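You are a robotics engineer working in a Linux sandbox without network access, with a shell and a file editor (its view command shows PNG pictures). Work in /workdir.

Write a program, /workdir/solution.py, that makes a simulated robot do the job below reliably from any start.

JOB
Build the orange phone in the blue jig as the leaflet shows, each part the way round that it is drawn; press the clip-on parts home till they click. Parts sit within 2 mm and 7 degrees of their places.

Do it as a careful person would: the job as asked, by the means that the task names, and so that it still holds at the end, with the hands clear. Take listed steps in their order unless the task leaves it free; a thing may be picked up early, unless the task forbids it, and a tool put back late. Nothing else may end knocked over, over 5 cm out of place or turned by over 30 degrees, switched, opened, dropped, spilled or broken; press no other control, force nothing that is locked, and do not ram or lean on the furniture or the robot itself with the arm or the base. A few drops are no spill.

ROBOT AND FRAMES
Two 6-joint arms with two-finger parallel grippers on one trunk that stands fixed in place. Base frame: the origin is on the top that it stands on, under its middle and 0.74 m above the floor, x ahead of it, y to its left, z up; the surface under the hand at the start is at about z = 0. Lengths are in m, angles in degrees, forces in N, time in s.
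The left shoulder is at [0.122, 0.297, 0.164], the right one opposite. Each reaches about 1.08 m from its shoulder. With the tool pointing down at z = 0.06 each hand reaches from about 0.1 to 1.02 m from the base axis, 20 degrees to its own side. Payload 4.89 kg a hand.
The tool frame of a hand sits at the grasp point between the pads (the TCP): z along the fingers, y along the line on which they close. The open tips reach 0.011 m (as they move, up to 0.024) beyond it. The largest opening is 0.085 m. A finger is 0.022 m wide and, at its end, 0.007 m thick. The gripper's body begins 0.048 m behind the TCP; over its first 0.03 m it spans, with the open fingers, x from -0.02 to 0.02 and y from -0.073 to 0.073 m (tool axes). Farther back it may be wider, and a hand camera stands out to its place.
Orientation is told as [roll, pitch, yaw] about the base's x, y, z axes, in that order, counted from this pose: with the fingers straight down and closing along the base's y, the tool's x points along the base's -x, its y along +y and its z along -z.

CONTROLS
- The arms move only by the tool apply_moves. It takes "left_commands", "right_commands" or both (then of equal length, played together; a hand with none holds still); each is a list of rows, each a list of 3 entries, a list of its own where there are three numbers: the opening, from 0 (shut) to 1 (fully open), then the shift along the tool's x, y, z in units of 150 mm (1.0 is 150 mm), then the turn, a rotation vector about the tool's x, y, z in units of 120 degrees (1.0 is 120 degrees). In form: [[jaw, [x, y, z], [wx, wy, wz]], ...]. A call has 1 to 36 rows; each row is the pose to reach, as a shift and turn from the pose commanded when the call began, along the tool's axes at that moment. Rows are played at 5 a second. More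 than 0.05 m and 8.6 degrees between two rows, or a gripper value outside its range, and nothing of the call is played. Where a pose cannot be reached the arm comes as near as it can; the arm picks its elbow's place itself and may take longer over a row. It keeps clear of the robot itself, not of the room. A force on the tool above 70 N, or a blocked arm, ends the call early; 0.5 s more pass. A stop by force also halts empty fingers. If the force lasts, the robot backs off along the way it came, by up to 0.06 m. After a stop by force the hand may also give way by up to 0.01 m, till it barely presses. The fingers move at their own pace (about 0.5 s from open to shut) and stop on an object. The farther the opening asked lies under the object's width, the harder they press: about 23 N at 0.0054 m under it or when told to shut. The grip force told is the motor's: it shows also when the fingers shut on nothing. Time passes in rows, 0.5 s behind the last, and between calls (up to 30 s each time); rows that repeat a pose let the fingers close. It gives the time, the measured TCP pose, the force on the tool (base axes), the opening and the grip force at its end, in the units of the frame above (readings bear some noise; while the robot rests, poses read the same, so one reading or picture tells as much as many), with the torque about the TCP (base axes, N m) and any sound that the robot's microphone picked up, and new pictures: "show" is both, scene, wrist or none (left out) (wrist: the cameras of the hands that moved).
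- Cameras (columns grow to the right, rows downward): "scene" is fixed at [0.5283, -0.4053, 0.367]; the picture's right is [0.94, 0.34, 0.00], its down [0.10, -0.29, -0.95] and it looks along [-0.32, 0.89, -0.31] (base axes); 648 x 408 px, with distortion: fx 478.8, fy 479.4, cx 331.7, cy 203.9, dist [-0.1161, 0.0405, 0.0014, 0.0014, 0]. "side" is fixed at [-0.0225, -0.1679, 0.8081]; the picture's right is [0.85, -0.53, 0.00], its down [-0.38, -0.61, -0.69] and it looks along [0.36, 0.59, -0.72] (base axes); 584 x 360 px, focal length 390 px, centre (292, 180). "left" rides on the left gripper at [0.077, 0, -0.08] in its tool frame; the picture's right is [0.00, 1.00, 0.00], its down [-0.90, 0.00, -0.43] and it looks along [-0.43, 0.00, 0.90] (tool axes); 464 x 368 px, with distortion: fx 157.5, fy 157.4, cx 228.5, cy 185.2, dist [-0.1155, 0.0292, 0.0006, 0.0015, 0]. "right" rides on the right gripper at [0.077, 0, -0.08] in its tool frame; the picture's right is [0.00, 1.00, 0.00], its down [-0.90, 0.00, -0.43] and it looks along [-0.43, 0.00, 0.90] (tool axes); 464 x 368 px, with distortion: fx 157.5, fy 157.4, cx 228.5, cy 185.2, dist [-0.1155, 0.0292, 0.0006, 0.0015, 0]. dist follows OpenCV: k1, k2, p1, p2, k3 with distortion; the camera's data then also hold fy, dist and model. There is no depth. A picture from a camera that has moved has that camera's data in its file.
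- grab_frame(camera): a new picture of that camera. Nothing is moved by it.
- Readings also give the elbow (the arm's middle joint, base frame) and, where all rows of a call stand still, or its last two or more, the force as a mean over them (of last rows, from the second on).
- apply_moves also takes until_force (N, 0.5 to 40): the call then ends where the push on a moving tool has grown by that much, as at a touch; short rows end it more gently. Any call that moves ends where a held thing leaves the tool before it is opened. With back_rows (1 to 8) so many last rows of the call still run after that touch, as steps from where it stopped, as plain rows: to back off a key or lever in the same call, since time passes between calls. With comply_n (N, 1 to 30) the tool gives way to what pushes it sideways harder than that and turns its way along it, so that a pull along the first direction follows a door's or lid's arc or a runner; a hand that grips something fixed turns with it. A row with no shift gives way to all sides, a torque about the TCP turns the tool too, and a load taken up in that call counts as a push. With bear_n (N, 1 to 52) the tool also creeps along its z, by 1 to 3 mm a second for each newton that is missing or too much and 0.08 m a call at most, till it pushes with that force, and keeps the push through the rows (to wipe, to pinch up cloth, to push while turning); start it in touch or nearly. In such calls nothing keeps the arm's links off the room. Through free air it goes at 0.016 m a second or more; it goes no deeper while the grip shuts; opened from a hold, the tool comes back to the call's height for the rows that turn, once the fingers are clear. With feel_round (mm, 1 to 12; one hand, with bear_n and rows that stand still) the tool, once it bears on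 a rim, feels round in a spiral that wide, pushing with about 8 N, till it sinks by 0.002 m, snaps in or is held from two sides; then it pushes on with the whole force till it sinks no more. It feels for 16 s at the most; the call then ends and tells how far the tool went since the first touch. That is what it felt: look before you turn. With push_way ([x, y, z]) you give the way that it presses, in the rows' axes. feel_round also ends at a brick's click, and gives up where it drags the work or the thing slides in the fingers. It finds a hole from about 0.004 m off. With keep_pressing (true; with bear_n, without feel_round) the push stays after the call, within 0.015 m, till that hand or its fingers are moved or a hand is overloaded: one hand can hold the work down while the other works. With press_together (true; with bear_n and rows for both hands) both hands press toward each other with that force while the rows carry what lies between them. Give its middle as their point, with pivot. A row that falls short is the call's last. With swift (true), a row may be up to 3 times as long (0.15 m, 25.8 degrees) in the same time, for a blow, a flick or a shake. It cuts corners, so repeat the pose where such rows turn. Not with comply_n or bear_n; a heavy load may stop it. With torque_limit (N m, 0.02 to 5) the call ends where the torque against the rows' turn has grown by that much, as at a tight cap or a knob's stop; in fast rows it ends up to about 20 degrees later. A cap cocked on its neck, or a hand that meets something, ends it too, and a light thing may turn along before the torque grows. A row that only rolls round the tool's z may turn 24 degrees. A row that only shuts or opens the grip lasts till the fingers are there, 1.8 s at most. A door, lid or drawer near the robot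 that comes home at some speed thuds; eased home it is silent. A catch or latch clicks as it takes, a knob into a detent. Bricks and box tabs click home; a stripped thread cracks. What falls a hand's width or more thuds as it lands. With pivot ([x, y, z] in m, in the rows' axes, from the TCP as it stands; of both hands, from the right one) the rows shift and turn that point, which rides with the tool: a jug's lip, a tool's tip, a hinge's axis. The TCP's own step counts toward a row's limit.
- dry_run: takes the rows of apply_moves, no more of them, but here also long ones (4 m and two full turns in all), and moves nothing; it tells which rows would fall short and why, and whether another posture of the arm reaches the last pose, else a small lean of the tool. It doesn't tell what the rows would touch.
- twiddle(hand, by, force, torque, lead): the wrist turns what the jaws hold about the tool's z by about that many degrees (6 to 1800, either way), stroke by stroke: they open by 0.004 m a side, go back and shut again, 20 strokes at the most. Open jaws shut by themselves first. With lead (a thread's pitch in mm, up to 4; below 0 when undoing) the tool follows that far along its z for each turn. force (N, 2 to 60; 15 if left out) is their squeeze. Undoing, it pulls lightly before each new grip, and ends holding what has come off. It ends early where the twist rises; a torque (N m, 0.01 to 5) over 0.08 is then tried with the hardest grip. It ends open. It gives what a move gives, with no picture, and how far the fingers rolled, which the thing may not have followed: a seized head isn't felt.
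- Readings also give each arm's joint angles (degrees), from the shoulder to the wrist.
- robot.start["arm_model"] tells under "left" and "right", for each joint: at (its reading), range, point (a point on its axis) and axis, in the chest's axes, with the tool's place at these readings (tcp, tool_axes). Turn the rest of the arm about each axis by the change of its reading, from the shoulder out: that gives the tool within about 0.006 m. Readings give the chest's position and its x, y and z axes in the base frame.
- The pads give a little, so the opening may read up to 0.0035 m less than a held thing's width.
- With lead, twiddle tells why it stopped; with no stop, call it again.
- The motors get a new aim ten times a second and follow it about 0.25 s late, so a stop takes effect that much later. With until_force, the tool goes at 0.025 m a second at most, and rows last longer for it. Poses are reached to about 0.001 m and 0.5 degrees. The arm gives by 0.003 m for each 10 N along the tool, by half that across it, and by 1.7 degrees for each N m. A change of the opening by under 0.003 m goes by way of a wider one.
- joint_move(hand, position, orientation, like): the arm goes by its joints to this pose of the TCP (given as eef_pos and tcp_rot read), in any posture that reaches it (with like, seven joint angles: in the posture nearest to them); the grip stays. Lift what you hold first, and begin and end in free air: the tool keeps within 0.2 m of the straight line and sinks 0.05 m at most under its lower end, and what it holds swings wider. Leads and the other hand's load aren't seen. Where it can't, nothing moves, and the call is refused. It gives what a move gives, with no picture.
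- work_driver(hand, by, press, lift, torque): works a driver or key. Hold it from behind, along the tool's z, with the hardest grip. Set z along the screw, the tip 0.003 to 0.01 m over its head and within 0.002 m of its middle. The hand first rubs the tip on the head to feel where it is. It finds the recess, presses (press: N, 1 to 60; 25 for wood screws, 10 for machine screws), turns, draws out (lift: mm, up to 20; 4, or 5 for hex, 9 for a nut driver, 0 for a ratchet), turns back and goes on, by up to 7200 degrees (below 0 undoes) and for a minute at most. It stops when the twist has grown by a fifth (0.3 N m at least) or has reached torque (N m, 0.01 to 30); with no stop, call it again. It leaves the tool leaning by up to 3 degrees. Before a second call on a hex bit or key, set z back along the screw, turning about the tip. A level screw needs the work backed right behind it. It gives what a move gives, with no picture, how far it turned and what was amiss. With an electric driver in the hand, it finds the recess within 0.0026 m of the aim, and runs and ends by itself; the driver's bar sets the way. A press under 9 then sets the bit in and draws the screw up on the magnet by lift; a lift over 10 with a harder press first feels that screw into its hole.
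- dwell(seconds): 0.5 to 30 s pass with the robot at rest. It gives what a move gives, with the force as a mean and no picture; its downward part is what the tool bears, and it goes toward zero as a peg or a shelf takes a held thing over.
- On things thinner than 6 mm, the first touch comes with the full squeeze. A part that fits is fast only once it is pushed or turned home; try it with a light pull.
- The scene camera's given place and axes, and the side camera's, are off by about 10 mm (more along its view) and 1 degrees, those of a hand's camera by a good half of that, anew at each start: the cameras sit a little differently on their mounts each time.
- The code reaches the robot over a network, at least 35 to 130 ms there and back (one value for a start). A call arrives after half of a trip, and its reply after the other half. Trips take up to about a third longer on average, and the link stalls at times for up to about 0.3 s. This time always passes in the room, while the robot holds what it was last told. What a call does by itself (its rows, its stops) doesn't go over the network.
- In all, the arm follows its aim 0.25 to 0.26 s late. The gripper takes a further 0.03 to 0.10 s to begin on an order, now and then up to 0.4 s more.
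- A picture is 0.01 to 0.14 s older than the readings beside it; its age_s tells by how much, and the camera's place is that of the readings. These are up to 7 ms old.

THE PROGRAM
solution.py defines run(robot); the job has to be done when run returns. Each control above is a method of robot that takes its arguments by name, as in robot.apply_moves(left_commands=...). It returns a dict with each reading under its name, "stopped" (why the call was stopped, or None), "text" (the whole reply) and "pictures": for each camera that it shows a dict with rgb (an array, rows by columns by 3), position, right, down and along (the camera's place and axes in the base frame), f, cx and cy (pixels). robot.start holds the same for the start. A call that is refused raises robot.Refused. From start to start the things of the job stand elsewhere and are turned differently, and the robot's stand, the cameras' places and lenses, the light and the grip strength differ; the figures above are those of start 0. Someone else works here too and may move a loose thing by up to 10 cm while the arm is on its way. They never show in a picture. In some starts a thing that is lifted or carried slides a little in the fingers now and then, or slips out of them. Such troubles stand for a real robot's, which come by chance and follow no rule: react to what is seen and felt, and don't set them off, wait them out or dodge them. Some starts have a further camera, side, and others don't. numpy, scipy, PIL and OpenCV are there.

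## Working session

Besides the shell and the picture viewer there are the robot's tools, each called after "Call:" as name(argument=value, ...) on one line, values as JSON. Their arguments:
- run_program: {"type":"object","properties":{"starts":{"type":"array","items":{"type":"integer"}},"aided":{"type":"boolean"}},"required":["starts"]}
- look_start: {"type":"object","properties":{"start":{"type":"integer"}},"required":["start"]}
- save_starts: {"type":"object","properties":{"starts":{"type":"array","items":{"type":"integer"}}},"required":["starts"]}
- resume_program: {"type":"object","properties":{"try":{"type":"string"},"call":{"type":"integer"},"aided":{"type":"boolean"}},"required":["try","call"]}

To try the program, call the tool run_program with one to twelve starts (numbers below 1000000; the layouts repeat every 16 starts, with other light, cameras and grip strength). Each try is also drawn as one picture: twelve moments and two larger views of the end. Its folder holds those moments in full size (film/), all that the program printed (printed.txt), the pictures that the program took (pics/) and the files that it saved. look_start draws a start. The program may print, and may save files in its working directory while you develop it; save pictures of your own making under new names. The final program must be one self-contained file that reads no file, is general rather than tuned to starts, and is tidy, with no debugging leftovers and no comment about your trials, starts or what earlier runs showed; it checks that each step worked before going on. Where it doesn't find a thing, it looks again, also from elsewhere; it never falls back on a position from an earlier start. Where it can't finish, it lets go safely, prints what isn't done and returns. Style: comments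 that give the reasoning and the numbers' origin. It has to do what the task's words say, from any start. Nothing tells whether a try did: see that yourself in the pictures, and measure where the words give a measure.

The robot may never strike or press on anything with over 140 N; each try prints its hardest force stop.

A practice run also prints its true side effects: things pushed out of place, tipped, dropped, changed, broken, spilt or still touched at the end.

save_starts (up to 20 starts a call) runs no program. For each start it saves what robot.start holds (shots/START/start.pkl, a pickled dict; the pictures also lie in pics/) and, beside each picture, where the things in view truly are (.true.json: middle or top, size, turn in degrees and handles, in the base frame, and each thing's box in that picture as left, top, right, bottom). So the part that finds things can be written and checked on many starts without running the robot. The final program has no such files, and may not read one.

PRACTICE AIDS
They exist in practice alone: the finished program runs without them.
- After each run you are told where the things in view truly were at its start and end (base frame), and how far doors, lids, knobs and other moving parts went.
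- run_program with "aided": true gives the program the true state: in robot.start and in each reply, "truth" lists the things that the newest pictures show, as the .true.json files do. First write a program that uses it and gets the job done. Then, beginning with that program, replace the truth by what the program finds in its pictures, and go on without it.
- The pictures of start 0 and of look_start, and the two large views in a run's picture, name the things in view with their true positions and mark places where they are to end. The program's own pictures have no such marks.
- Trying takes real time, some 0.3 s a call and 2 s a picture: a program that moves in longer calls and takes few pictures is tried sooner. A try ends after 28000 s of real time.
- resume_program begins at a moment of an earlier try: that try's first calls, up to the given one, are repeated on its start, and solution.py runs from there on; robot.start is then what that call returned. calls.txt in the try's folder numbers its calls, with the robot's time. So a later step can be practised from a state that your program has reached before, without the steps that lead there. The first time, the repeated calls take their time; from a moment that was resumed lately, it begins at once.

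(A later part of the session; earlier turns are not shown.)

```bash
cd /workdir; cat src/50_rig.py; cat devwrap.py x_res.py x_drop.py; cat v/brief.sh v/offl.py v/looks.py v/t6.py
```

```text
# ----------------------------------------------------------------------------------------------
# Moving the hands
# ----------------------------------------------------------------------------------------------
FULL_OPENING, FINGER_HALF_WIDTH, FINGER_THICKNESS = 0.085, 0.011, 0.007
TRAVEL_HEIGHT = 0.08    # of the TCP: the tips then clear the jig and the trays
LEEWAY = 0.014          # they may be that much lower
HEADROOM = 0.009        # a part is carried only this far over the highest thing, so that it cannot fall far
BRISK, GENTLE = 0.2, 0.1    # m/s, with empty fingers and with a part in them
SCATTER = 0.0045        # the arm stops about 0.001 m from its aim, and hardly ever this far
GIVE = 0.0003           # the arm gives by this many m for each N along the tool


class Hand:
    """One arm with its gripper and camera. Lengths are in m and in the base frame."""

    def __init__(self, rig, side):
        self.rig, self.side = rig, side
        self.mount = Mount()
        self.jaw = min(rig.reply[side + "_gripper_width"], FULL_OPENING)      # the opening asked for
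        self.bias = np.zeros(3)
        self.aim = self.tool                                                  # the pose commanded
        self.load = []                                                        # balls round what it holds
        # The two arms' readings differ by about 1 mm, so each keeps its own measure of bench and phone.
        self.bench, self.phone = 0.0, None

    def reading(self, name):
        return self.rig.reply[f"{self.side}_{name}"]

    @property
    def other(self):
        return self.rig.hands[OTHER[self.side]]

    @property
    def opening(self):
        return self.reading("gripper_width")

    @property
    def tool(self):
        turn = Rotation.from_euler("xyz", self.reading("tcp_rot"), degrees=True).as_matrix()
        return Frame(self.reading("eef_pos") + self.bias, turn @ DOWN)

    @property
    def force(self):
        return np.array(self.rig.reply.get(self.side + "_mean force", self.reading("force")))

    @property
    def hull(self):
        return hand_hull(max(self.opening, self.jaw), self.load)

    @property
    def balls(self):
        return posture(self.side, [self.tool], self.hull)[0][0]

    def take_in(self, picture):
        """The view of a picture taken at rest. Parts are measured by the camera's stated place, so the
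        TCP reading, which is up to some mm off that, is shifted to agree with it."""
        view = View(picture, self.mount, self.side, self.opening)
        miss = view.tool.p - self.tool.p
        miss *= 1.0 if np.linalg.norm(miss) > 0.6 * MM else 0.5
        self.bias, self.aim = self.bias + miss, self.aim.shifted(miss)
        return view

    def look(self):
        self.hold(show="wrist")
        return self.take_in(self.rig.reply["pictures"][self.side])

    def play(self, steps, jaws=None, **options):
        """One call of apply_moves; steps are frames relative to the pose commanded at its start."""
        rows = [[jaw / FULL_OPENING, np.round(s.p / 0.15, 7).tolist(), np.round(turn_of(s.R) / 120, 7).tolist()]
                for s, jaw in zip(steps, jaws or [self.jaw] * len(steps))]
        self.rig.reply = self.rig.robot.apply_moves(**{self.side + "_commands": rows}, **options)
        for line in self.rig.reply["text"].splitlines():
            self.rig.sounds += line.replace(",", " ").split()[1:] if line.startswith("heard:") else []
        return self.rig.reply["stopped"]

    def hold(self, rows=1, **options):
        return self.play([Frame()] * rows, **options)

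    def rows(self, tools, **options):
        """Moves through these tool frames. The arm stops a little off what is commanded, anew at each
        move, so the commanded pose is kept track of and only drawn slowly toward the readings."""
        back = self.aim.inverse()
        stopped = self.play([back @ tool for tool in tools], **options)
        miss = offset(self.tool, tools[-1])
        lost = stopped or np.linalg.norm(miss[:3]) > SCATTER or np.linalg.norm(miss[3:]) > 0.02
        self.aim = self.tool if lost else nudged(tools[-1], 0.3 * miss)
        return stopped

    def settle(self, goal, within, turn=0.35):
        """Asks for a pose again and again until the arm happens to stop near enough to it.

        within: mm along the pads, across them and in height; turn: degrees.
        """
        axes = np.array([np.cross(goal.R[:, 1], UP), goal.R[:, 1], UP])
        for attempt in range(60):
            miss, slack = offset(self.tool, goal), 1 + attempt / 25
            square = np.degrees(np.abs(miss[3:]).max()) <= turn * slack
            if square and np.all(np.abs(axes @ miss[:3]) <= np.multiply(within, MM * slack)):
                return
            if self.force[2] > 6 or self.rows([Frame(goal.p, self.aim.R if square else goal.R)]):
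                break
        raise Trouble(f"the {self.side} hand does not come to rest at {goal.p.round(3)}")

    def bear(self, force, rows):
        """Creeps straight down until it pushes with this force. Rows that stand still keep it on its line."""
        stopped = self.hold(rows, bear_n=force, push_way=(-self.aim.R[2]).tolist())
        self.aim = self.tool.shifted([0, 0, -self.force[2] * GIVE])
        return stopped

    def lower(self, goal, way=UP, early=1.2 * MM):
        """The last stretch down to a tool frame, slowly and ready to stop at a touch.

        Returns the frame to work at: the goal, or just over a floor that came at most this much early.
        """
        stopped = self.rows([goal.shifted(0.005 * way), goal], until_force=5)
        miss = self.tool.p - goal.p
        if stopped:
            self.aim = goal.shifted(miss @ way * way)       # after a touch the commanded pose stays on its line
        if (miss @ way > early or "held thing" in stopped) if stopped else np.linalg.norm(miss) > SCATTER:
            raise Trouble(f"the {self.side} hand stays {np.linalg.norm(miss) / MM:.0f} mm short: {stopped or 'not stopped'}")
        return self.aim.shifted(0.5 * MM * way) if stopped else goal

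    def rise(self, height, way=UP):
        start = self.aim
        return self.rows([start.shifted(part * height * way) for part in (0.15, 0.5, 1)])

    def follow(self, path):
        """Runs along a path from blend or find_path, easing in and out."""
        tools, last = [], path[0]
        for index, tool in enumerate(path[1:], 1):
            # Path frames are 0.01 m and 2 degrees apart; rows may be 0.05 m and 8.6 degrees.
            limit = min((GENTLE if self.load else BRISK) / 5, 0.015 * (1 + len(tools)), 0.01 + 0.005 * (len(path) - index))
            if (index == len(path) - 1 or np.linalg.norm(path[index + 1].p - last.p) > limit
                    or np.linalg.norm(turn_of(last.R.T @ path[index + 1].R)) > 7.2):
                tools.append(tool)
                last = tool
        while tools:
            chunk, tools = tools[:22], tools[22:]
            stopped = self.rows(chunk)
            if stopped:
                # It backs off along the way it came, so that it does not go on leaning on what it met.
                reached = np.argmin([np.linalg.norm(offset(tool, self.tool) * [1, 1, 1, 0.3, 0.3, 0.3]) for tool in path])
                if reached and "held thing" not in stopped:
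                    self.rows(path[:reached][:-6:-1])
                raise Trouble(f"the {self.side} arm was stopped on its way: {stopped}")
            miss = self.tool.inverse() @ chunk[-1]
            if np.linalg.norm(miss.p) > 0.008 or np.linalg.norm(turn_of(miss.R)) > 1.3:
                raise Trouble(f"the {self.side} arm fell short of {chunk[-1].p.round(3)}")

    def room_for(self, tools, opening=None):
        """For each tool frame the gap to the room and to the other arm's base, which cannot make way."""
        hull = self.hull if opening is None else hand_hull(opening)
        return clearance(self.rig.room, self.side, tools, hull, self.other.balls[BASE])

    def path_to(self, goal):
        return find_path(self.rig.room, self.side, self.tool, goal, self.hull, self.other.balls)

    def go(self, goal, then=()):
        """Goes to a tool frame by a clear path. The other arm makes way for it, and for the frames to come."""
        wanted = posture(self.side, [goal, *then], self.hull)[0]
        path = ball_gap(wanted, self.other.balls[BASE.stop:]).min() > SHY + MARGIN and self.path_to(goal)
        if not path:
            free_run = find_path(self.rig.room, self.side, self.tool, goal, self.hull, self.other.balls[BASE])
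            if not free_run:
                raise Trouble(f"no clear way for the {self.side} arm to {goal.p.round(3)}")
            for park in self.other.parks(wanted, posture(self.side, free_run[::-5], self.hull)[0])[:12]:
                path = self.other.path_to(park) and find_path(
                    self.rig.room, self.side, self.tool, goal, self.hull, posture(self.other.side, [park], self.other.hull)[0][0])
                if path:
                    self.other.follow(self.other.path_to(park))
                    break
            else:
                raise Trouble(f"the {self.other.side} arm cannot make way for the other")
        self.follow(path)

    def travel(self, goal, then=()):
        """Goes from one low place to another, by way of the travel height unless they are near each other."""
        start = self.tool
        if np.linalg.norm(goal.p - start.p) > 0.09 or np.linalg.norm(turn_of(start.R.T @ goal.R)) > 15:
            for end in (start, goal):
                lack, leeway = TRAVEL_HEIGHT - end.p[2], LEEWAY + MM
                if self.load:
                    tips = [[s * FINGER_HALF_WIDTH, 0, fingertip(self.opening)] for s in BOTH]
                    lack, leeway = self.rig.highest + HEADROOM - end([*tips, *np.array(self.load)[:, :3]])[:, 2].min(), 2 * MM
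                if lack > leeway:
                    self.go(end.shifted(lack * UP), [goal, *then])
        self.go(goal, then)

    def vantages(self, point, distance, way=UP, yaw=None):
        """Tool frames from which the camera sees a point from about this way and distance: (cost, frame),
        cheapest first. The tool turns little, or to the yaw given."""
        start = (self.tool.yaw + 180) if yaw is None else yaw
        ways = [way, UP] + [turn_z(a) @ [np.sin(b), 0, np.cos(b)] for a in range(0, 360, 45) for b in (0.35, 0.65)]
        camera, options = (STATED_CAMERA @ self.mount.error).p, []
        for turn in range(-180, 180, 30):
            for lean in (0, 20, -20):
                axes = tool_frame([0, 0, 0], start + turn, (0, lean, 0)).R
                for other in ways:
                    x, y, z = -other @ axes
                    tool = Frame(point + distance * other - axes @ camera, axes)
                    # The point must lie between the fingertips and the picture's edge.
                    if -0.5 < x / z < 0.25 and abs(y / z) < 0.7:
                        tool.p[2] = max(tool.p[2], TRAVEL_HEIGHT - LEEWAY * (not self.load))
                        cost = 6 * np.linalg.norm(other - way) + abs(lean) / 20 + abs(turn) / (90 if yaw is None else 30)
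                        options.append((cost, tool))
        options.sort(key=lambda option: option[0])
        for first in range(0, len(options), 12):
            batch = options[first:first + 12]
            yield from (option for option, gap in zip(batch, self.room_for([tool for _, tool in batch])) if gap > MARGIN)

    def parks(self, *others):
        """Tool frames in which this arm is out of the other's way, best first.

        others: the other arm's balls in the poses that it has to reach, and in those that it may pass.
        """
        roll = np.clip(posture(self.side, [self.tool])[3][0], -90, 90)
        parks = [polar_tool(self.side, heading, reach, z, roll) for heading in range(-120, 106, 15)
                 for reach in (0.22, 0.32, 0.45) for z in (0.3, 0.45, 0.62)]
        parks = [park for park, gap in zip(parks, clearance(self.rig.room, self.side, parks, self.hull)) if gap > 0.025]
        gaps = np.array([[ball_gap(balls, own[BASE.stop:]).min() for balls in others]
                         for own in posture(self.side, parks, self.hull)[0]])
        costs = 0.02 * np.linalg.norm([park.p - self.tool.p for park in parks], axis=1) - np.minimum(gaps, 0.12).mean(1)
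        return [parks[index] for index in np.argsort(costs) if gaps[index, 0] > SHY + MARGIN]

    def set_jaw(self, *openings):
        """Takes the fingers to each of these openings in turn."""
        jaws = np.clip(openings, 0, FULL_OPENING).tolist()
        self.jaw = jaws[-1]
        self.hold(len(jaws), jaws=jaws)


class Rig:
    """The robot, its latest reply and what is known of the room."""

    def __init__(self, robot):
        self.robot, self.reply, self.room, self.sounds = robot, robot.start, Room(), []
        self.hands = {side: Hand(self, side) for side in SIDE}
        self.highest = 0.027        # of the things on the bench: the back cover with one end on a tray

    @property
    def clicked(self):
        """Whether a clip has snapped in, and not popped out again."""
        return [sound for sound in self.sounds if sound in ("snap", "pop")][-1:] == ["snap"]

    def look_at(self, point, distance, way=UP, yaw=None, hands=None):
        """A view of a point, by the hand that gets the best one with the least ado; None if none can."""
        offers = []
        for hand in hands or self.hands.values():
            for cost, tool in islice(hand.vantages(np.asarray(point), distance, way, yaw), 3):
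                offers.append((cost + 2 * np.linalg.norm(tool.p - hand.tool.p), hand, tool))
        for _, hand, tool in sorted(offers, key=lambda offer: offer[0]):
            try:
                hand.travel(tool)
                return hand.look()
            except Trouble as trouble:
                print(f"  looking from elsewhere: {trouble}")
        return None


import pickle, time, sys, builtins, traceback
np.set_printoptions(suppress=True, linewidth=200, precision=2)
TAG, CALLS, RESUME = ['survey'], [0], None
_LOGF = open('log.txt', 'a')
def print(*a, **k):
    builtins.print(*a, file=_LOGF, flush=True)
def say(*a):
    builtins.print(*a); print(*a)
_take_in = Hand.take_in
def _logged(self, picture):
    f = sys._getframe(1); names = []
    while f and len(names) < 5: names.append(f.f_code.co_name); f = f.f_back
    pic = dict(picture); pic['rgb'] = cv2.imencode('.png', np.asarray(picture['rgb'], np.uint8))[1]
    entry = dict(tag=TAG[0], by=names, side=self.side, opening=self.opening, pic=pic, mount=(self.mount.error.p, self.mount.error.R), time=self.rig.reply['time_s'])
    with open('views.pkl', 'ab') as fh: pickle.dump(entry, fh)
    return _take_in(self, picture)
Hand.take_in = _logged
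class Counting:
    def __init__(self, robot): self._r = robot; self.start = robot.start; self.Refused = robot.Refused
    def __getattr__(self, name):
        def call(**kw):
            CALLS[0] += 1
            r = getattr(self._r, name)(**kw)
            with open('replies.pkl', 'ab') as fh: pickle.dump((CALLS[0], TAG[0], kw, {k: v for k, v in r.items() if k not in ('pictures', 'text')}), fh)
            odd = [l for l in r['text'].splitlines() if not l.startswith(('time_s', 'left_', 'right_', 'chest', 'head pan', 'stops so far', 'hardest press', 'heard: snap')) and 'joints allow' not in l and 'as much as was asked' not in l]
            if odd: print('   >>', CALLS[0], ' / '.join(odd)[:300])
            return r
        return call
_rig_init = Rig.__init__
Rig.__init__ = lambda self, robot: _rig_init(self, Counting(robot))
def checkpoint(name, finder, built):
    rig = finder.rig
    st = dict(calls=CALLS[0], built=[p.name for p in built], room=rig.room.solids, jig=(finder.jig.p, finder.jig.R),
              leads={p.name: l for p, l in finder.leads.items()}, walls=(finder.side_wall, finder.back_wall, finder.leaflet.p, finder.leaflet.R),
              hands={s: dict(mount=(h.mount.error.p, h.mount.error.R), bench=h.bench, phone=(h.phone.p, h.phone.R), bias=h.bias, jaw=h.jaw, aim=(h.aim.p, h.aim.R)) for s, h in rig.hands.items() if h.phone})
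    try: allst = pickle.load(open('ck.pkl', 'rb'))
    except FileNotFoundError: allst = {}
    allst[name] = st; pickle.dump(allst, open('ck.pkl', 'wb')); print(f'== {name}: call {CALLS[0]} t {rig.reply["time_s"]:.0f} cpu {time.process_time():.0f}')
def restore(robot, run, name):
    st = pickle.load(open(f'/workdir/runs/{run}/ck.pkl', 'rb'))[name]; CALLS[0] = st['calls']
    rig = Rig(robot); finder = Finder.__new__(Finder); finder.rig = rig; finder.jig = Frame(*st['jig']); rig.room.solids = st['room']
    finder.side_wall, finder.back_wall = st['walls'][:2]; finder.leaflet = Frame(*st['walls'][2:]); finder.overview = []; finder.known = {}
    for s, d in st['hands'].items():
        h = rig.hands[s]; h.mount.error = Frame(*d['mount']); h.mount.known = True; h.bench = d['bench']; h.phone = Frame(*d['phone']); h.bias = d['bias']; h.jaw = d['jaw']; h.aim = Frame(*d['aim'])
    with open(f'/workdir/runs/{run}/views.pkl', 'rb') as fh:
        for _ in range(16):
            e = pickle.load(fh); pic = dict(e['pic']); pic['rgb'] = cv2.imdecode(pic['rgb'], 1)
            finder.overview.append(View(pic, rig.hands[e['side']].mount, e['side'], e['opening']))
    finder.built = [p for p in PARTS if p.name in st['built']]; finder.relief = Relief(finder.built); finder.upset = finder.astray = False; finder.record = None; rig.highest = max([rig.highest] + [JIG_PAD * MM + p.place.p[2] + p.shape.height for p in finder.built])
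    finder.wanted = [p for p in PARTS if p not in finder.built]; finder.leads = {p: st['leads'][p.name] for p in finder.wanted}
    return finder
def true_thing(rig, name):
    tr = rig.reply.get('truth') or []; tr = tr.get('things', tr) if isinstance(tr, dict) else tr
    t = [t for t in tr if t['name'].endswith(name.replace('camera cover', 'bezel'))]
    return t[0] if t else None
_hold, _seat, _fit_in, _recognise, _set_down = Fitter.check_hold, Fitter.check_seat, Fitter.fit_in, Finder.recognise, Fitter.set_down
def _hold2(self, plan):
    hand, held = plan.hand, self.held
    try: return _hold(self, plan)
    finally:
        t = true_thing(self.rig, self.part.name)
        if t: print('      T in hand', ((hand.tool @ held).inverse()(t['centre']) * 1e3).round(1), f"yaw {wrap(t['yaw'] - (hand.tool @ held).yaw, self.part.symmetry or 1):.0f} tilt {t.get('tilt')}")
def _seat2(self, hand, view):
    try: return _seat(self, hand, view)
    finally:
        t = true_thing(self.rig, self.part.name); f = true_thing(self.rig, 'phone frame')
        if t and f:
            F = Frame(f['centre'], turn_z(f['yaw']))
            print('      T placed', ((F.inverse()(t['centre']) - self.part.place.p) * 1e3).round(1), f"yaw {wrap(t['yaw'] - f['yaw']):.0f} tilt {t.get('tilt')}")
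def _recognise2(self, hand, views, part, point):
    t = true_thing(self.rig, part.name)
    if t: print('      T lies', (np.array(t['centre']) * 1e3).round(1), f"yaw {t['yaw']} tilt {t.get('tilt')} z {t.get('foot_top_z')} asked {(point[:2] * 1e3).round()} jig {(self.jig.inverse()(t['centre'])[:2] * 1e3).round()} call {CALLS[0]}")
    with open('looks.pkl', 'ab') as fh: pickle.dump(dict(name=part.name, time=self.rig.reply['time_s'], point=point, true=t, upset=self.upset, astray=self.astray, built=len(self.built), side=hand.side, bench=hand.bench, phone=(hand.phone.p, hand.phone.R), call=CALLS[0], all=self.rig.reply.get('truth')), fh)
    return _recognise(self, hand, views, part, point)
DROP, RNG, OUT = dict(rate=0.0, only=None, span=(0, 1.15), lean=0.6, last=None), [None], []
def _set_down2(self, plan, goal, hover, seating=False):
    rng, hand = RNG[0], plan.hand
    if seating and not hasattr(self, 'dropped') and (not DROP['only'] or self.part.name in DROP['only']) and rng.random() < DROP['rate']:
        tool = goal @ self.held.inverse(); tips = [[s * FINGER_HALF_WIDTH, 0, fingertip(hand.opening)] for s in BOTH]
        up = lambda t: t.shifted(max(0, self.rig.highest + HEADROOM - t([*tips, *np.array(hand.load)[:, :3]])[:, 2].min()) * UP)
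        over = up(tool.shifted((hover + 0.012) * UP)); hand.go(up(hand.tool), [tool, over]); path = hand.path_to(over)
        if path:
            self.dropped = True
            k = int(np.clip(rng.uniform(*DROP['span']) * len(path), 1, len(path)))
            hand.follow(path[:k]) if k > 1 else None
            way = unit(np.r_[path[-1].p[:2] - path[0].p[:2], 0] + 1e-9) if k < len(path) else unit(np.r_[rng.normal(size=2), 0]) * 0.5
            if not self.part.long and rng.random() < DROP['lean']:
                leaned = hand.aim @ Frame(R=turn_by([0, -np.sign(plan.lean + 1e-3 * rng.normal()) * rng.uniform(15, 35), 0])); leaned = up(leaned)
                p = hand.path_to(leaned)
                if p: hand.follow(p)
            start, shut = hand.aim, hand.jaw; steps = [start.shifted(way * d) for d in (0.005, 0.015, 0.028, 0.03)]
            if min(hand.room_for(steps)) < 0.003: steps = [start] * 4
            hand.rows(steps, jaws=[shut, shut, min(shut + 0.012, 0.085), min(shut + 0.012, 0.085)]); hand.set_jaw(shut)
            print(f'  INJECT {self.part.name} at {(hand.tool.p * 1e3).round()} call {CALLS[0]}')
            raise Trouble('injected slip')
    return _set_down(self, plan, goal, hover, seating)
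def _fit_in2(self):
    if not self.finder.built and not RESUME: checkpoint('jig', self.finder, [])
    TAG[0] = self.part.name
    ok = _fit_in(self)
    checkpoint(self.part.name, self.finder, self.finder.built + [self.part] * bool(ok))
    if hasattr(self, 'dropped') or not ok: OUT.append(f"{self.part.name} {len(self.planner.tried)}{'' if ok else ' FAILED'}")
    if self.part.name == DROP['last']: raise Trouble('enough')
    return ok
Fitter.check_hold, Fitter.check_seat, Fitter.fit_in, Finder.recognise, Fitter.set_down = _hold2, _seat2, _fit_in2, _recognise2, _set_down2
_run = run
def run(robot):
    RNG[0] = np.random.default_rng(int(robot.start['pictures']['left']['rgb'].sum()) if robot.start.get('pictures', {}).get('left') else 1)
    try:
        if RESUME:
            finder = restore(robot, *RESUME[:2])
            if RESUME[2:]:
                finder.upset = finder.astray = True; finder.record = None; finder.newcomers = lambda part: iter(())
                finder.leads[finder.wanted[0]] = [(np.array([*RESUME[2], SEARCH_LEVEL]), 0.0)]
                for h in finder.rig.hands.values(): h.aim = h.tool; h.jaw = min(h.opening, FULL_OPENING)
            while finder.wanted and (hand := Fitter(finder).fit_in()): finder.tick_off(hand)
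            withdraw(finder.rig); print('Not done:', [p.name for p in finder.wanted])
        else: _run(robot)
    except Exception: say(traceback.format_exc()[-900:])
    lines = open('log.txt').read().splitlines(); names = tuple('  ' + p.name + ':' for p in PARTS)
    odd = [l[:150] for l in lines if (l.startswith(names + ('stopping',)) and not DROP['rate']) or 'leant' in l or 'to be found' in l]
    builtins.print('\n'.join(odd[:8] + ['; '.join(OUT)] + lines[-1:]))
import os
_s = os.getcwd().split('start')[-1].split('_')[0]
RESUME, DROP['last'] = {'79': (('039_start79', 'square shield', (0.267, -0.06)), 'card reader'),
                        '76': (('039_start76', 'battery', (0.392, 0.131)), 'link strip')}[_s]
DROP.update(rate=0.12, span=(0, 0.85))
#!/bin/bash
# brief.sh RUN [from-pattern]
grep -v "^  *\(hover\|lift\|in hand\|T in hand\|press \|down\|placed\|.*injected slip\)\|: in place" /workdir/runs/$1/log.txt | sed -e 's/ feel False//; s/ play 4.0//; s/ ferry False//; s/ tilt 0.0//g; s/ up 0.0//; s/  */ /g; s/ f [0-9.]* \[.*//; s/\.0\b//g; s/asked \[[^]]*\]//' | cut -c1-170 | awk '!(/^ change/ && prev ~ /no hand/) {print} {prev=$0}'
from looks import *
class FakeRig: pass
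def finder_for(l):
    st=ck(l['run'])['jig']; rig=FakeRig(); rig.room=Room(); rig.room.solids=st['room']
    f=Finder.__new__(Finder); f.rig=rig; f.jig=Frame(*st['jig']); f.built=PARTS[:l['built']]; f.wanted=PARTS[l['built']:]; f.relief=Relief(f.built)
    f.upset=l['upset']; f.astray=l.get('astray',l['upset']); f.known={}
    h=FakeRig(); h.side=l['side']; h.bench=l['bench']; h.phone=Frame(*l['phone'])
    return f,h
if __name__=='__main__':
  for run in sys.argv[1:]:
    for l in looks(run):
        if not l['upset'] or not l['true'] or np.linalg.norm((np.array(l['true']['centre'])-l['point'])[:2])>0.05: continue
        f,h=finder_for(l); t=l['true']; print(run,l['name'],l['call'],(np.array(t['centre'])*1e3),t['yaw'],t['tilt'],t['foot_top_z'])
        f.recognise(h,l['views'],l['part'],l['point'])
import sys; sys.path.insert(0,'/workdir')
from dev import *
def looks(run):
    fh=open(f'/workdir/runs/{run}/looks.pkl','rb'); L=[]
    while True:
        try: L.append(pickle.load(fh))
        except EOFError: break
    V=loadviews(run)
    for l in L:
        vs=[v for v in V if v.time<=l['time']+1e-6 and v.side==l['side']]; l['views']=vs[-2:]; l['run']=run; l['part']=BY[l['name']]
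        l['earlier']=[v for v in V if v.time<vs[-2].time]
    return L
def show(L,name,r=None,cols=6,out=210):
    ims=[]
    for l in L:
        c=l['true']['centre'] if l['true'] else l['point']
        for v in l['views'][:1]:
            ims.append(label(crop(v,c,r or l['part'].shape.reach+0.02,out)*1.2,f"{l['run'][-2:]} {l['name'][:9]} {l['call']} t{l['true'] and l['true'].get('tilt')}"))
    save(name,tile(ims,cols))
if __name__=='__main__':
    L=[l for run in sys.argv[1:] for l in looks(run) if l['upset']]
    show(L,'a',cols=4,out=320)
from offl import *
for run,call in (('038_start66',476),('038_start66',630),('038_start66',1086),('038_start67',1685)):
    l=[l for l in looks(run) if l['call']==call][0]; f,h=finder_for(l)
    class Rob: start=replies(run)[call-1][3]; Refused=Exception
    rig=Rig(Rob); rig.room=f.rig.room; f.rig=rig
    st=ck(run)['jig']
    for s,d in st['hands'].items(): rig.hands[s].bench=d['bench']; rig.hands[s].phone=Frame(*d['phone'])
    hand=rig.hands[l['side']]; f.astray=True
    seen=f.recognise(hand,l['views'],l['part'],l['point']); P=Planner(f)
    t=time.time(); plans=sorted(P.plans(hand,seen),key=lambda p:p.cost)
    for p in plans[:4]: print(l['name'],p.grip.closing,p.grip.lean,p.lean,p.play,p.blind,p.ferry,p.grip.by_feel,round(p.cost,1),(p.tool.p*1e3).round(1),round(time.time()-t,1))
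    p=plans[0]; seat=hand.phone@l['part'].place; print(offset(alikes(p.pose,p.stance,seat)[0],seat)*[1,1,.5,0,0,l['part'].shape.reach*bool(l['part'].symmetry)],f.stands(hand,p))
```

```bash
cd /workdir; v/brief.sh 042_start93 | tail -70 | cut -c1-200; echo ......; v/brief.sh 042_start85 | head -40
```

```text
 T placed [-0. -0.5 -1.3] yaw 0 tilt 0
== loudspeaker: call 306 t 491 cpu 47
 T lies [204. 462. 15.] yaw -98 tilt 0 z [0.013, 0.016]  jig [-277. -127.] call 312
 left seen [0: [204.1 461.3 12.1] -98 0.83 0.83]
 grip s0 c180 l32>32 tips -4.9 short 9.4 cost 1.7 ferry True left: w 0.1
 T lies [204. 463. 15.] yaw -118 tilt 0 z [0.013, 0.016]  jig [-278. -127.] call 338
 left seen [0: [203.6 462.1 12.1] -118 0.75 0.76]
 grip s0 c270 l42>42 tips -2.5 short 1.3 cost 1.5 left: w -0.1
 T placed [ 0.5 0. -2. ] yaw 0 tilt 0
== main board: call 374 t 583 cpu 50
 T lies [291. 402. 15.] yaw -103 tilt 0 z [0.013, 0.018]  jig [-217. -39.] call 380
 left seen [0: [290.3 401.4 12.1] -104 0.81 0.75]
 grip s0 c0 l-12>-12 tips -2.4 short 0.9 cost -2.6 left: w 0.2
 T placed [-0. -0. -2.] yaw 0 tilt 0
== port board: call 405 t 636 cpu 52
 T lies [291. 32. 16.] yaw -78 tilt 0 z [0.013, 0.019]  jig [153. -39.] call 411
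 left seen [0: [290.8 30.2 12.1] 12 0.77 0.71]
 grip s0 c270 l0>0 tips 0.6 short 1.2 cost -3.3 left: w 0.7
 >> 421 stopped in row 1 (left hand): the held thing left the tool; the commanded pose is now the measured one
 wide camera: the fingers stand 5.7 mm apart instead of 10.6
 the fingers stand 5.7 mm apart instead of 10.6
 T lies [291. 31. 16.] yaw -78 tilt 0 z [0.013, 0.019]  jig [154. -39.] call 429
 left seen [0: [290.8 30.2 12.1] 13 0.76 0.80]
 grip s0 c90 l0>0 tips 0.6 short 1.2 cost -2.7 left: w 0.5
 T placed [-0. 1. -1.2] yaw -90 tilt 0
== wide camera: call 460 t 718 cpu 54
 T lies [108. -3. 16.] yaw -81 tilt 0 z [0.013, 0.019]  jig [ 188. -222.] call 466
 left seen [0: [108.4 -4.5 12.1] 9 0.82 0.83]
 main camera: there is no spot to set it down on
 T lies [108. -3. 16.] yaw -81 tilt 0 z [0.013, 0.019]  jig [ 188. -222.] call 478
 left seen [0: [108.3 -4.4 12.1] 9 0.80 0.81]
 main camera: there is no spot to set it down on
 T lies [108. -3. 16.] yaw -81 tilt 0 z [0.013, 0.019]  jig [ 188. -222.] call 490
 left seen [0: [108.6 -4.4 12.1] 9 0.63 0.67]
 main camera: there is no spot to set it down on
 T lies [108. -3. 16.] yaw -81 tilt 0 z [0.013, 0.019]  jig [ 188. -222.] call 502
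 left seen [0: [108.4 -4.3 12.1] 9 0.79 0.80]
 main camera: there is no spot to set it down on
 T lies [108. -3. 16.] yaw -81 tilt 0 z [0.013, 0.019]  jig [ 188. -222.] call 514
 left seen [0: [108.6 -4.4 12.1] 9 0.84 0.83]
 main camera: there is no spot to set it down on
 T lies [108. -3. 16.] yaw -81 tilt 0 z [0.013, 0.019]  jig [ 188. -222.] call 526
 left seen [0: [108.6 -4.7 12.1] 9 0.79 0.80]
 main camera: there is no spot to set it down on
 T lies [108. -3. 16.] yaw -81 tilt 0 z [0.013, 0.019]  jig [ 188. -222.] call 538
 left seen [0: [108.3 -4.5 12.1] 9 0.86 0.84]
 main camera: there is no spot to set it down on
 T lies [108. -3. 16.] yaw -81 tilt 0 z [0.013, 0.019]  jig [ 188. -222.] call 550
 left seen [0: [108.3 -4.4 12.1] 9 0.86 0.84]
 main camera: there is no spot to set it down on
 T lies [108. -3. 16.] yaw -81 tilt 0 z [0.013, 0.019]  jig [ 188. -222.] call 562
 left seen [0: [108.6 -4.4 12.1] 9 0.63 0.67]
 main camera: there is no spot to set it down on
 T lies [108. -3. 16.] yaw -81 tilt 0 z [0.013, 0.019]  jig [ 188. -222.] call 574
 left seen [0: [108.5 -4.4 12.1] 9 0.85 0.83]
 main camera: there is no spot to set it down on
 T lies [108. -3. 16.] yaw -81 tilt 0 z [0.013, 0.019]  jig [ 188. -222.] call 587
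 left seen [0: [108.4 -4.3 12.1] 9 0.67 0.70]
 main camera: there is no spot to set it down on
 T lies [108. -3. 16.] yaw -81 tilt 0 z [0.013, 0.019]  jig [ 188. -222.] call 599
 left seen [0: [108.6 -4.5 12.1] 9 0.80 0.81]
 main camera: there is no spot to set it down on
 T lies [108. -3. 16.] yaw -81 tilt 0 z [0.013, 0.019]  jig [ 188. -222.] call 611
 left seen [0: [108.5 -4.3 12.1] 9 0.85 0.83]
 main camera: there is no spot to set it down on
 T lies [108. -3. 16.] yaw -81 tilt 0 z [0.013, 0.019]  jig [ 188. -222.] call 623
 left seen [0: [108.5 -4.3 12.1] 9 0.86 0.84]
 main camera: there is no spot to set it down on
== main camera: call 631 t 992 cpu 69
Not done: main camera, square shield, card reader, copper shield, battery, link strip, large bracket, small bracket, fingerprint reader, back cover, camera cover
......
 jig 0.66 ends [2.02 0. ]
 left touch -0.55 [0.03 0.04 2.35]
 left mount [-6.63 -0.89 1.92] [ 0.27 -0.79 0.1 ] [279.63 135.7 -0.55] -90.09 [0.6 0.68 0.57 0.68 0.6 0.71]
 right touch -0.44 [-0.29 -0.38 3. ]
 right mount [ 0.11 -8.75 5.03] [-0.84 0.48 0.39] [280.04 134.13 -0.44] -90.07 [0.61 0.7 0.5 0.68 0.65 0.7 ]
== jig: call 75 t 143 cpu 32
 T lies [212. 458. 17.] yaw -90 tilt 0 z [0.013, 0.021]  jig [-324. -68.] call 79
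 right seen [0: [212.4 457.1 12.4] -90 0.84 0.80]
 phone frame: there is no spot to set it down on
 T lies [212. 458. 17.] yaw -90 tilt 0 z [0.013, 0.021]  jig [-324. -68.] call 83
 right seen [0: [212.5 457.2 12.4] -90 0.86 0.78]
 phone frame: there is no spot to set it down on
 T lies [212. 458. 17.] yaw -90 tilt 0 z [0.013, 0.021]  jig [-324. -68.] call 87
 right seen [0: [212.6 457.1 12.4] -90 0.81 0.71]
 grip s0 c90 l12>12 tips -4.4 short 0 cost 4.3 right: w 0
 phone frame: no clear way for the right arm to [0.21 0.49 0.06]
 T lies [213. 458. 17.] yaw -90 tilt 0 z [0.013, 0.021]  jig [-324. -67.] call 108
 right seen [0: [212.6 457.7 12.4] -90 0.78 0.69]
 grip s0 c270 l-12>-12 tips -4.4 short 0 cost 6.2 right: w -0.2
 T placed [0. 0. 0.] yaw 0 tilt 0
== phone frame: call 151 t 280 cpu 45
 T lies [ 121. -191. 16.] yaw -93 tilt 0 z [0.013, 0.018]  jig [ 325. -159.] call 159
 left seen [0: [ 120.8 -189.4 12.2] 87 0.85 0.89]
 grip s0 c270 l0>0 tips 1.4 short 0.6 cost -3.7 left: w 0.6
 T placed [ 0.5 -0. -1.3] yaw 0 tilt 0
== headphone jack: call 183 t 332 cpu 47
 T lies [ 183. -193. 16.] yaw -93 tilt 0 z [0.013, 0.018]  jig [327. -97.] call 189
 right seen [0: [ 183.4 -193.7 12.4] 87 0.88 0.77]
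 grip s0 c0 l0>0 tips 1.4 short 0.6 cost -3.7 right: w 0.3
 T placed [ 0.5 0. -1.3] yaw 0 tilt 0
== earpiece: call 218 t 382 cpu 48
 T lies [ 307. -198. 16.] yaw -93 tilt 0 z [0.013, 0.018]  jig [332. 27.] call 224
 right seen [0: [ 307.1 -198.5 12.4] -4 0.73 0.77]
 grip s0 c0 l0>0 tips 1.1 short 0.9 cost -3.6 right: w 0.5
 T placed [-0.5 -0. -1.3] yaw 0 tilt 0
== selfie camera: call 250 t 427 cpu 50
 T lies [ 247. -133. 15.] yaw -91 tilt 0 z [0.013, 0.018]  jig [267. -33.] call 256
 right seen [0: [ 247.5 -134.2 12.4] 0 0.72 0.82]
 grip s0 c0 l0>0 tips 0.6 short 0.9 cost -3.3 right: w 0.1
 T placed [-0. 0.5 -1.8] yaw -2 tilt 0
```

```bash
cd /workdir; awk '/== wide camera/{f=1} f' runs/042_start87/log.txt | tail -130 | cut -c1-200
```

```text
      T placed [ 0.   0.5 -0.2] yaw 0 tilt 0
  press 4N: 0.07 ['snap']
  press 9N: -0.23 ['snap']
== card reader: call 575 t 1008 cpu 59
card reader: in place, clicked home
      T lies [325. 130.  15.] yaw -79.0 tilt 0 z [0.013, 0.017] asked [324. 129.] jig [205.  -5.] call 582
  left seen [0: [325.7 129.2  12.2] 101 tilt 0.0 0.64 0.67]
  hover [-0.15  0.29  0.  ] expl 0.54
  grip s0 c0 l0>0 feel False play 4.0 tips 0.6 up 0.0 short 2.3 cost -2.0 ferry False left: w 0.3 f 21.2 [0.23 0.06 0.03]
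  lift [ 0.03 -0.02 -0.12]
  in hand [0.  0.4 0. ] expl 0.17 w 0.3 f 21.6
      T in hand [-0.8 -1.2  3.1] yaw -0 tilt 0
   >> 604 stopped in row 4 (left hand): the held thing left the tool; the commanded pose is now the measured one
  copper shield: the left arm was stopped on its way: stopped in row 4 (left hand): the held thing left the tool; the commanded pose is now the measured one
  the fingers stand 4.4 mm apart instead of 9.8
  change 0.39 median 0.05 at [310. 256.  24.]
      T lies [309. 250.  10.] yaw -111.0 tilt 180 z [0.008, 0.012] asked [310. 256.] jig [ 85. -21.] call 616
  left seen [0: [309.5 250.3   7.2] 69 tilt 0.0 0.64 0.77] [1: [309.6 250.3   7.2] 69 tilt 0.0 0.62 0.75]
  hover [0.18 0.17 0.  ] expl 0.30
  copper shield: the left hand stays 11 mm short: stopped in row 2 (left hand): the force on the tool changed by as much as was asked; the commanded pose now lies on the row's line, as far along as th
  change 0.39 median 0.04 at [310. 256.  24.]
      T lies [309. 250.  10.] yaw -111.0 tilt 180 z [0.008, 0.012] asked [310. 256.] jig [ 85. -21.] call 632
  left seen [0: [309.6 250.1   7.2] 70 tilt 0.0 0.72 0.80] [1: [309.6 250.1   7.2] 70 tilt 0.0 0.71 0.80]
  hover [-0.14 -0.13  0.  ] expl 0.59
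  grip s0 c270 l0>0 feel False play 4.0 tips 0.3 up 0.2 short 6.3 cost 7.8 ferry True left: w 0.4 f 21.0 [-0.07 -0.21 -0.1 ]
  lift [ 0.06  0.06 -0.08]
  in hand [0.35 0.   0.  ] expl -0.05 w 0.4 f 21.5
      T in hand [ 0.6 -1.1  3.4] yaw -1 tilt 180
  down [ 0.04 -0.38 -0.15] [-0.22  0.12  1.98] []
  change 0.20 median 0.03 at [318. 369.  24.]
      T lies [424. 370.   2.] yaw -90.0 tilt 180 z [0.0, 0.004] asked [318. 369.] jig [-35.  94.] call 663
  left seen
      T lies [424. 370.   2.] yaw -90.0 tilt 180 z [0.0, 0.004] asked [425. 370.] jig [-35.  94.] call 667
  left seen [0: [425.4 370.2  -0.6] 91 tilt 0.0 0.52 0.72] [1: [425.4 370.1  -0.6] 91 tilt 0.0 0.51 0.72]
  hover [ 0.14 -0.7   0.  ] expl 0.52
  grip s0 c180 l0>0 feel False play 4.0 tips 0.6 up 0.0 short 2.3 cost -1.9 ferry False left: w -0.0 f 24.0 [-0.25 -0.1   1.5 ]
  lift [0.06 0.15 0.2 ]
  in hand [-0.   -0.46  0.  ] expl 0.67 w -0.0 f 23.7
      T in hand [-0.6 -0.6  2.4] yaw -1 tilt 178
  in hand [0.   0.68 0.  ] expl 0.51 w -0.0 f 22.9
      T in hand [-0.2 -0.8  2.7] yaw -1 tilt 178
  down [ 0.77 -0.28  1.91] [ 0.02 -0.1   1.01] []
  placed [0.02 0.46] -0.8 expl 0.83; phone [0.15 0.02] -0.09 []
      T placed [ 0.   1.  -0.2] yaw -1 tilt 180
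  press 4N: 1.50 []
  press 9N: 1.40 []
  press 17N: 1.10 []
  press 28N: 0.40 []
  copper shield: it does not click
  change 0.39 median 0.03 at [315. 373.  24.]
      T lies [315. 372.  26.] yaw -91.0 tilt 180 z [0.024, 0.028] asked [315. 373.] jig [-37. -15.] call 701
  left seen [0: [316.  372.1  23.2] 90 tilt 0.0 0.51 0.67] [1: [316.1 372.1  23.2] 90 tilt 0.0 0.49 0.67]
      T lies [315. 372.  26.] yaw -91.0 tilt 180 z [0.024, 0.028] asked [316. 372.] jig [-37. -15.] call 706
  right seen [0: [314.8 372.6  23.5] 90 tilt 0.0 0.32 0.56] [1: [314.8 372.6  23.5] 90 tilt 0.0 0.31 0.55]
  hover [ 0.23 -0.18  0.  ] expl 0.52
  grip s0 c0 l22>22 feel False play 4.0 tips 1.1 up 0.0 short 2.1 cost 12.8 ferry True right: w 0.2 f 20.7 [-0.1   0.04  0.37]
  lift [ 0.04 -0.05  0.1 ]
  in hand [ 0.   -0.24 -0.  ] expl 0.33 w 0.2 f 21.6
      T in hand [0.8 0.9 2.5] yaw -0 tilt 179
  down [ 1.07 -0.43  0.06] [-0.07  0.04  1.18] []
      T lies [426. 370.   2.] yaw 0.0 tilt 180 z [0.0, 0.004] asked [426. 370.] jig [-35.  96.] call 730
  left seen [0: [427.2 369.   -0.6] 0 tilt 0.0 0.71 0.76] [1: [427.2 369.   -0.6] 0 tilt 0.0 0.69 0.75]
  hover [-0.12  0.07  0.  ] expl 0.53
  grip s0 c0 l0>0 feel False play 4.0 tips 0.6 up 0.0 short 2.3 cost -1.9 ferry False left: w 0.2 f 20.7 [0.07 0.15 0.07]
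  lift [-0.11 -0.01 -0.01]
  in hand [ 0.    0.13 -0.  ] expl 0.34 w 0.2 f 21.6
      T in hand [ 0.7 -0.5  2.7] yaw 0 tilt 179
  in hand [0.   2.05 0.  ] expl 0.06 w 0.2 f 21.1
      T in hand [-0.  -1.5  3.1] yaw -0 tilt 179
  down [ 0.42 -0.09  1.63] [-0.14 -0.06  1.33] []
  placed [-0.09  0.3 ] 1.1 expl 0.79; phone [0.13 0.06] 0.02 []
      T placed [ 0.   1.  -0.2] yaw -180 tilt 180
  press 4N: 1.95 []
  press 9N: 1.55 []
  press 17N: 1.05 []
  press 27N: 0.55 []
  copper shield: it does not click
  change 0.40 median 0.03 at [315. 373.  24.]
      T lies [315. 372.  26.] yaw 90.0 tilt 180 z [0.024, 0.028] asked [315. 373.] jig [-37. -15.] call 772
  left seen [0: [316.1 371.7  23.2] 90 tilt 0.0 0.50 0.59] [1: [316.2 371.7  23.2] 90 tilt 0.0 0.48 0.58]
  hover [ 0.29 -0.33  0.  ] expl 0.65
  grip s0 c90 l42>42 feel False play 4.0 tips 1.1 up 0.0 short 2.6 cost 17.1 ferry True left: w -0.2 f 20.3 [ 0.08 -0.46  0.73]
  lift [0.21 0.15 0.22]
  in hand [-0.48 -0.    0.  ] expl 0.63 w -0.2 f 19.9
      T in hand [-0.5 -0.9  3.1] yaw -2 tilt 179
  down [ 0.67 -0.73 -0.38] [-0.03 -0.08  0.98] []
      T lies [425. 370.   2.] yaw 43.0 tilt 180 z [0.0, 0.004] asked [426. 369.] jig [-35.  95.] call 798
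  left seen [0: [426.2 370.1  -0.6] 43 tilt 0.0 0.72 0.80] [1: [426.2 370.1  -0.6] 43 tilt 0.0 0.71 0.79]
  hover [-0.02 -0.21  0.  ] expl 0.51
  grip s0 c180 l0>0 feel False play 4.0 tips 0.6 up 0.0 short 2.3 cost -0.9 ferry False left: w 0.2 f 23.0 [-0.05  0.06  0.12]
  lift [-0.2   0.23  0.44]
  in hand [-0.    0.72  0.  ] expl 0.67 w 0.2 f 23.4
      T in hand [ 0.6 -0.5  3.5] yaw 0 tilt 180
  in hand [ 0.   1.4 -0. ] expl 0.25 w 0.2 f 23.4
      T in hand [ 0.2 -0.4  3.5] yaw 0 tilt 180
  down [ 0.48 -0.51  1.83] [-0.08 -0.01  1.11] []
  placed [0.32 0.97] 1.1 expl 0.77; phone [-0.2   0.01] 0.03 []
      T placed [ 0.   2.  -0.2] yaw -180 tilt 180
  press 4N: 1.72 []
  press 9N: 1.22 []
  press 16N: 1.02 []
  press 28N: 0.42 []
   >> 832 heard: pop
  copper shield: it does not click
  change 0.40 median 0.03 at [316. 372.  24.]
      T lies [316. 372.  26.] yaw 90.0 tilt 180 z [0.024, 0.028] asked [316. 372.] jig [-37. -14.] call 841
  left seen [0: [316.7 371.7  23.2] 89 tilt 0.0 0.45 0.63] [1: [316.7 371.7  23.2] 89 tilt 0.0 0.44 0.63]
  copper shield: there is no spot to set it down on
  change 0.40 median 0.03 at [316. 372.  24.]
      T lies [316. 372.  26.] yaw 90.0 tilt 180 z [0.024, 0.028] asked [316. 372.] jig [-37. -14.] call 857
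  left seen [0: [317.  371.7  23.2] 89 tilt 0.0 0.43 0.55] [1: [317.  371.7  23.2] 89 tilt 0.0 0.43 0.55]
  copper shield: there is no spot to set it down on
  change 0.39 median 0.04 at [316. 372.  24.]
      T lies [316. 372.  26.] yaw 90.0 tilt 180 z [0.024, 0.028] asked [316. 372.] jig [-37. -14.] call 873
  left seen [0: [316.7 371.7  23.2] 90 tilt 0.0 0.45 0.49] [1: [316.8 371.7  23.2] 90 tilt 0.0 0.45 0.49]
  copper shield: there is no spot to set it down on
  change 0.40 median 0.03 at [316. 372.  24.]
      T lies [316. 372.  26.] yaw 90.0 tilt 180 z [0.024, 0.028] asked [316. 372.] jig [-37. -14.] call 889
  left seen [0: [316.7 371.8  23.2] 89 tilt 0.0 0.45 0.53] [1: [316.7 371.8  23.2] 89 tilt 0.0 0.45 0.53]
  copper shield: there is no spot to set it down on
  change 0.40 median 0.04 at [317. 373.  24.]
      T lies [316. 372.  26.] yaw 90.0 tilt 180 z [0.024, 0.028] asked [317. 373.] jig [-37. -14.] call 905
  left seen [0: [316.7 371.8  23.2] 90 tilt 0.0 0.51 0.51] [1: [316.7 371.8  23.2] 90 tilt 0.0 0.50 0.51]
  copper shield: there is no spot to set it down on
  change 0.39 median 0.04 at [316. 372.  24.]
      T lies [316. 372.  26.] yaw 90.0 tilt 180 z [0.024, 0.028] asked [316. 372.] jig [-37. -14.] call 921
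  left seen [0: [316.7 371.7  23.2] 90 tilt 0.0 0.44 0.53] [1: [316.7 371.6  23.2] 90 tilt 0.0 0.43 0.53]
  copper shield: there is no spot to set it down on
== copper shield: call 930 t 1674 cpu 100
Not done: copper shield, battery, link strip, large bracket, small bracket, fingerprint reader, back cover, camera cover
```

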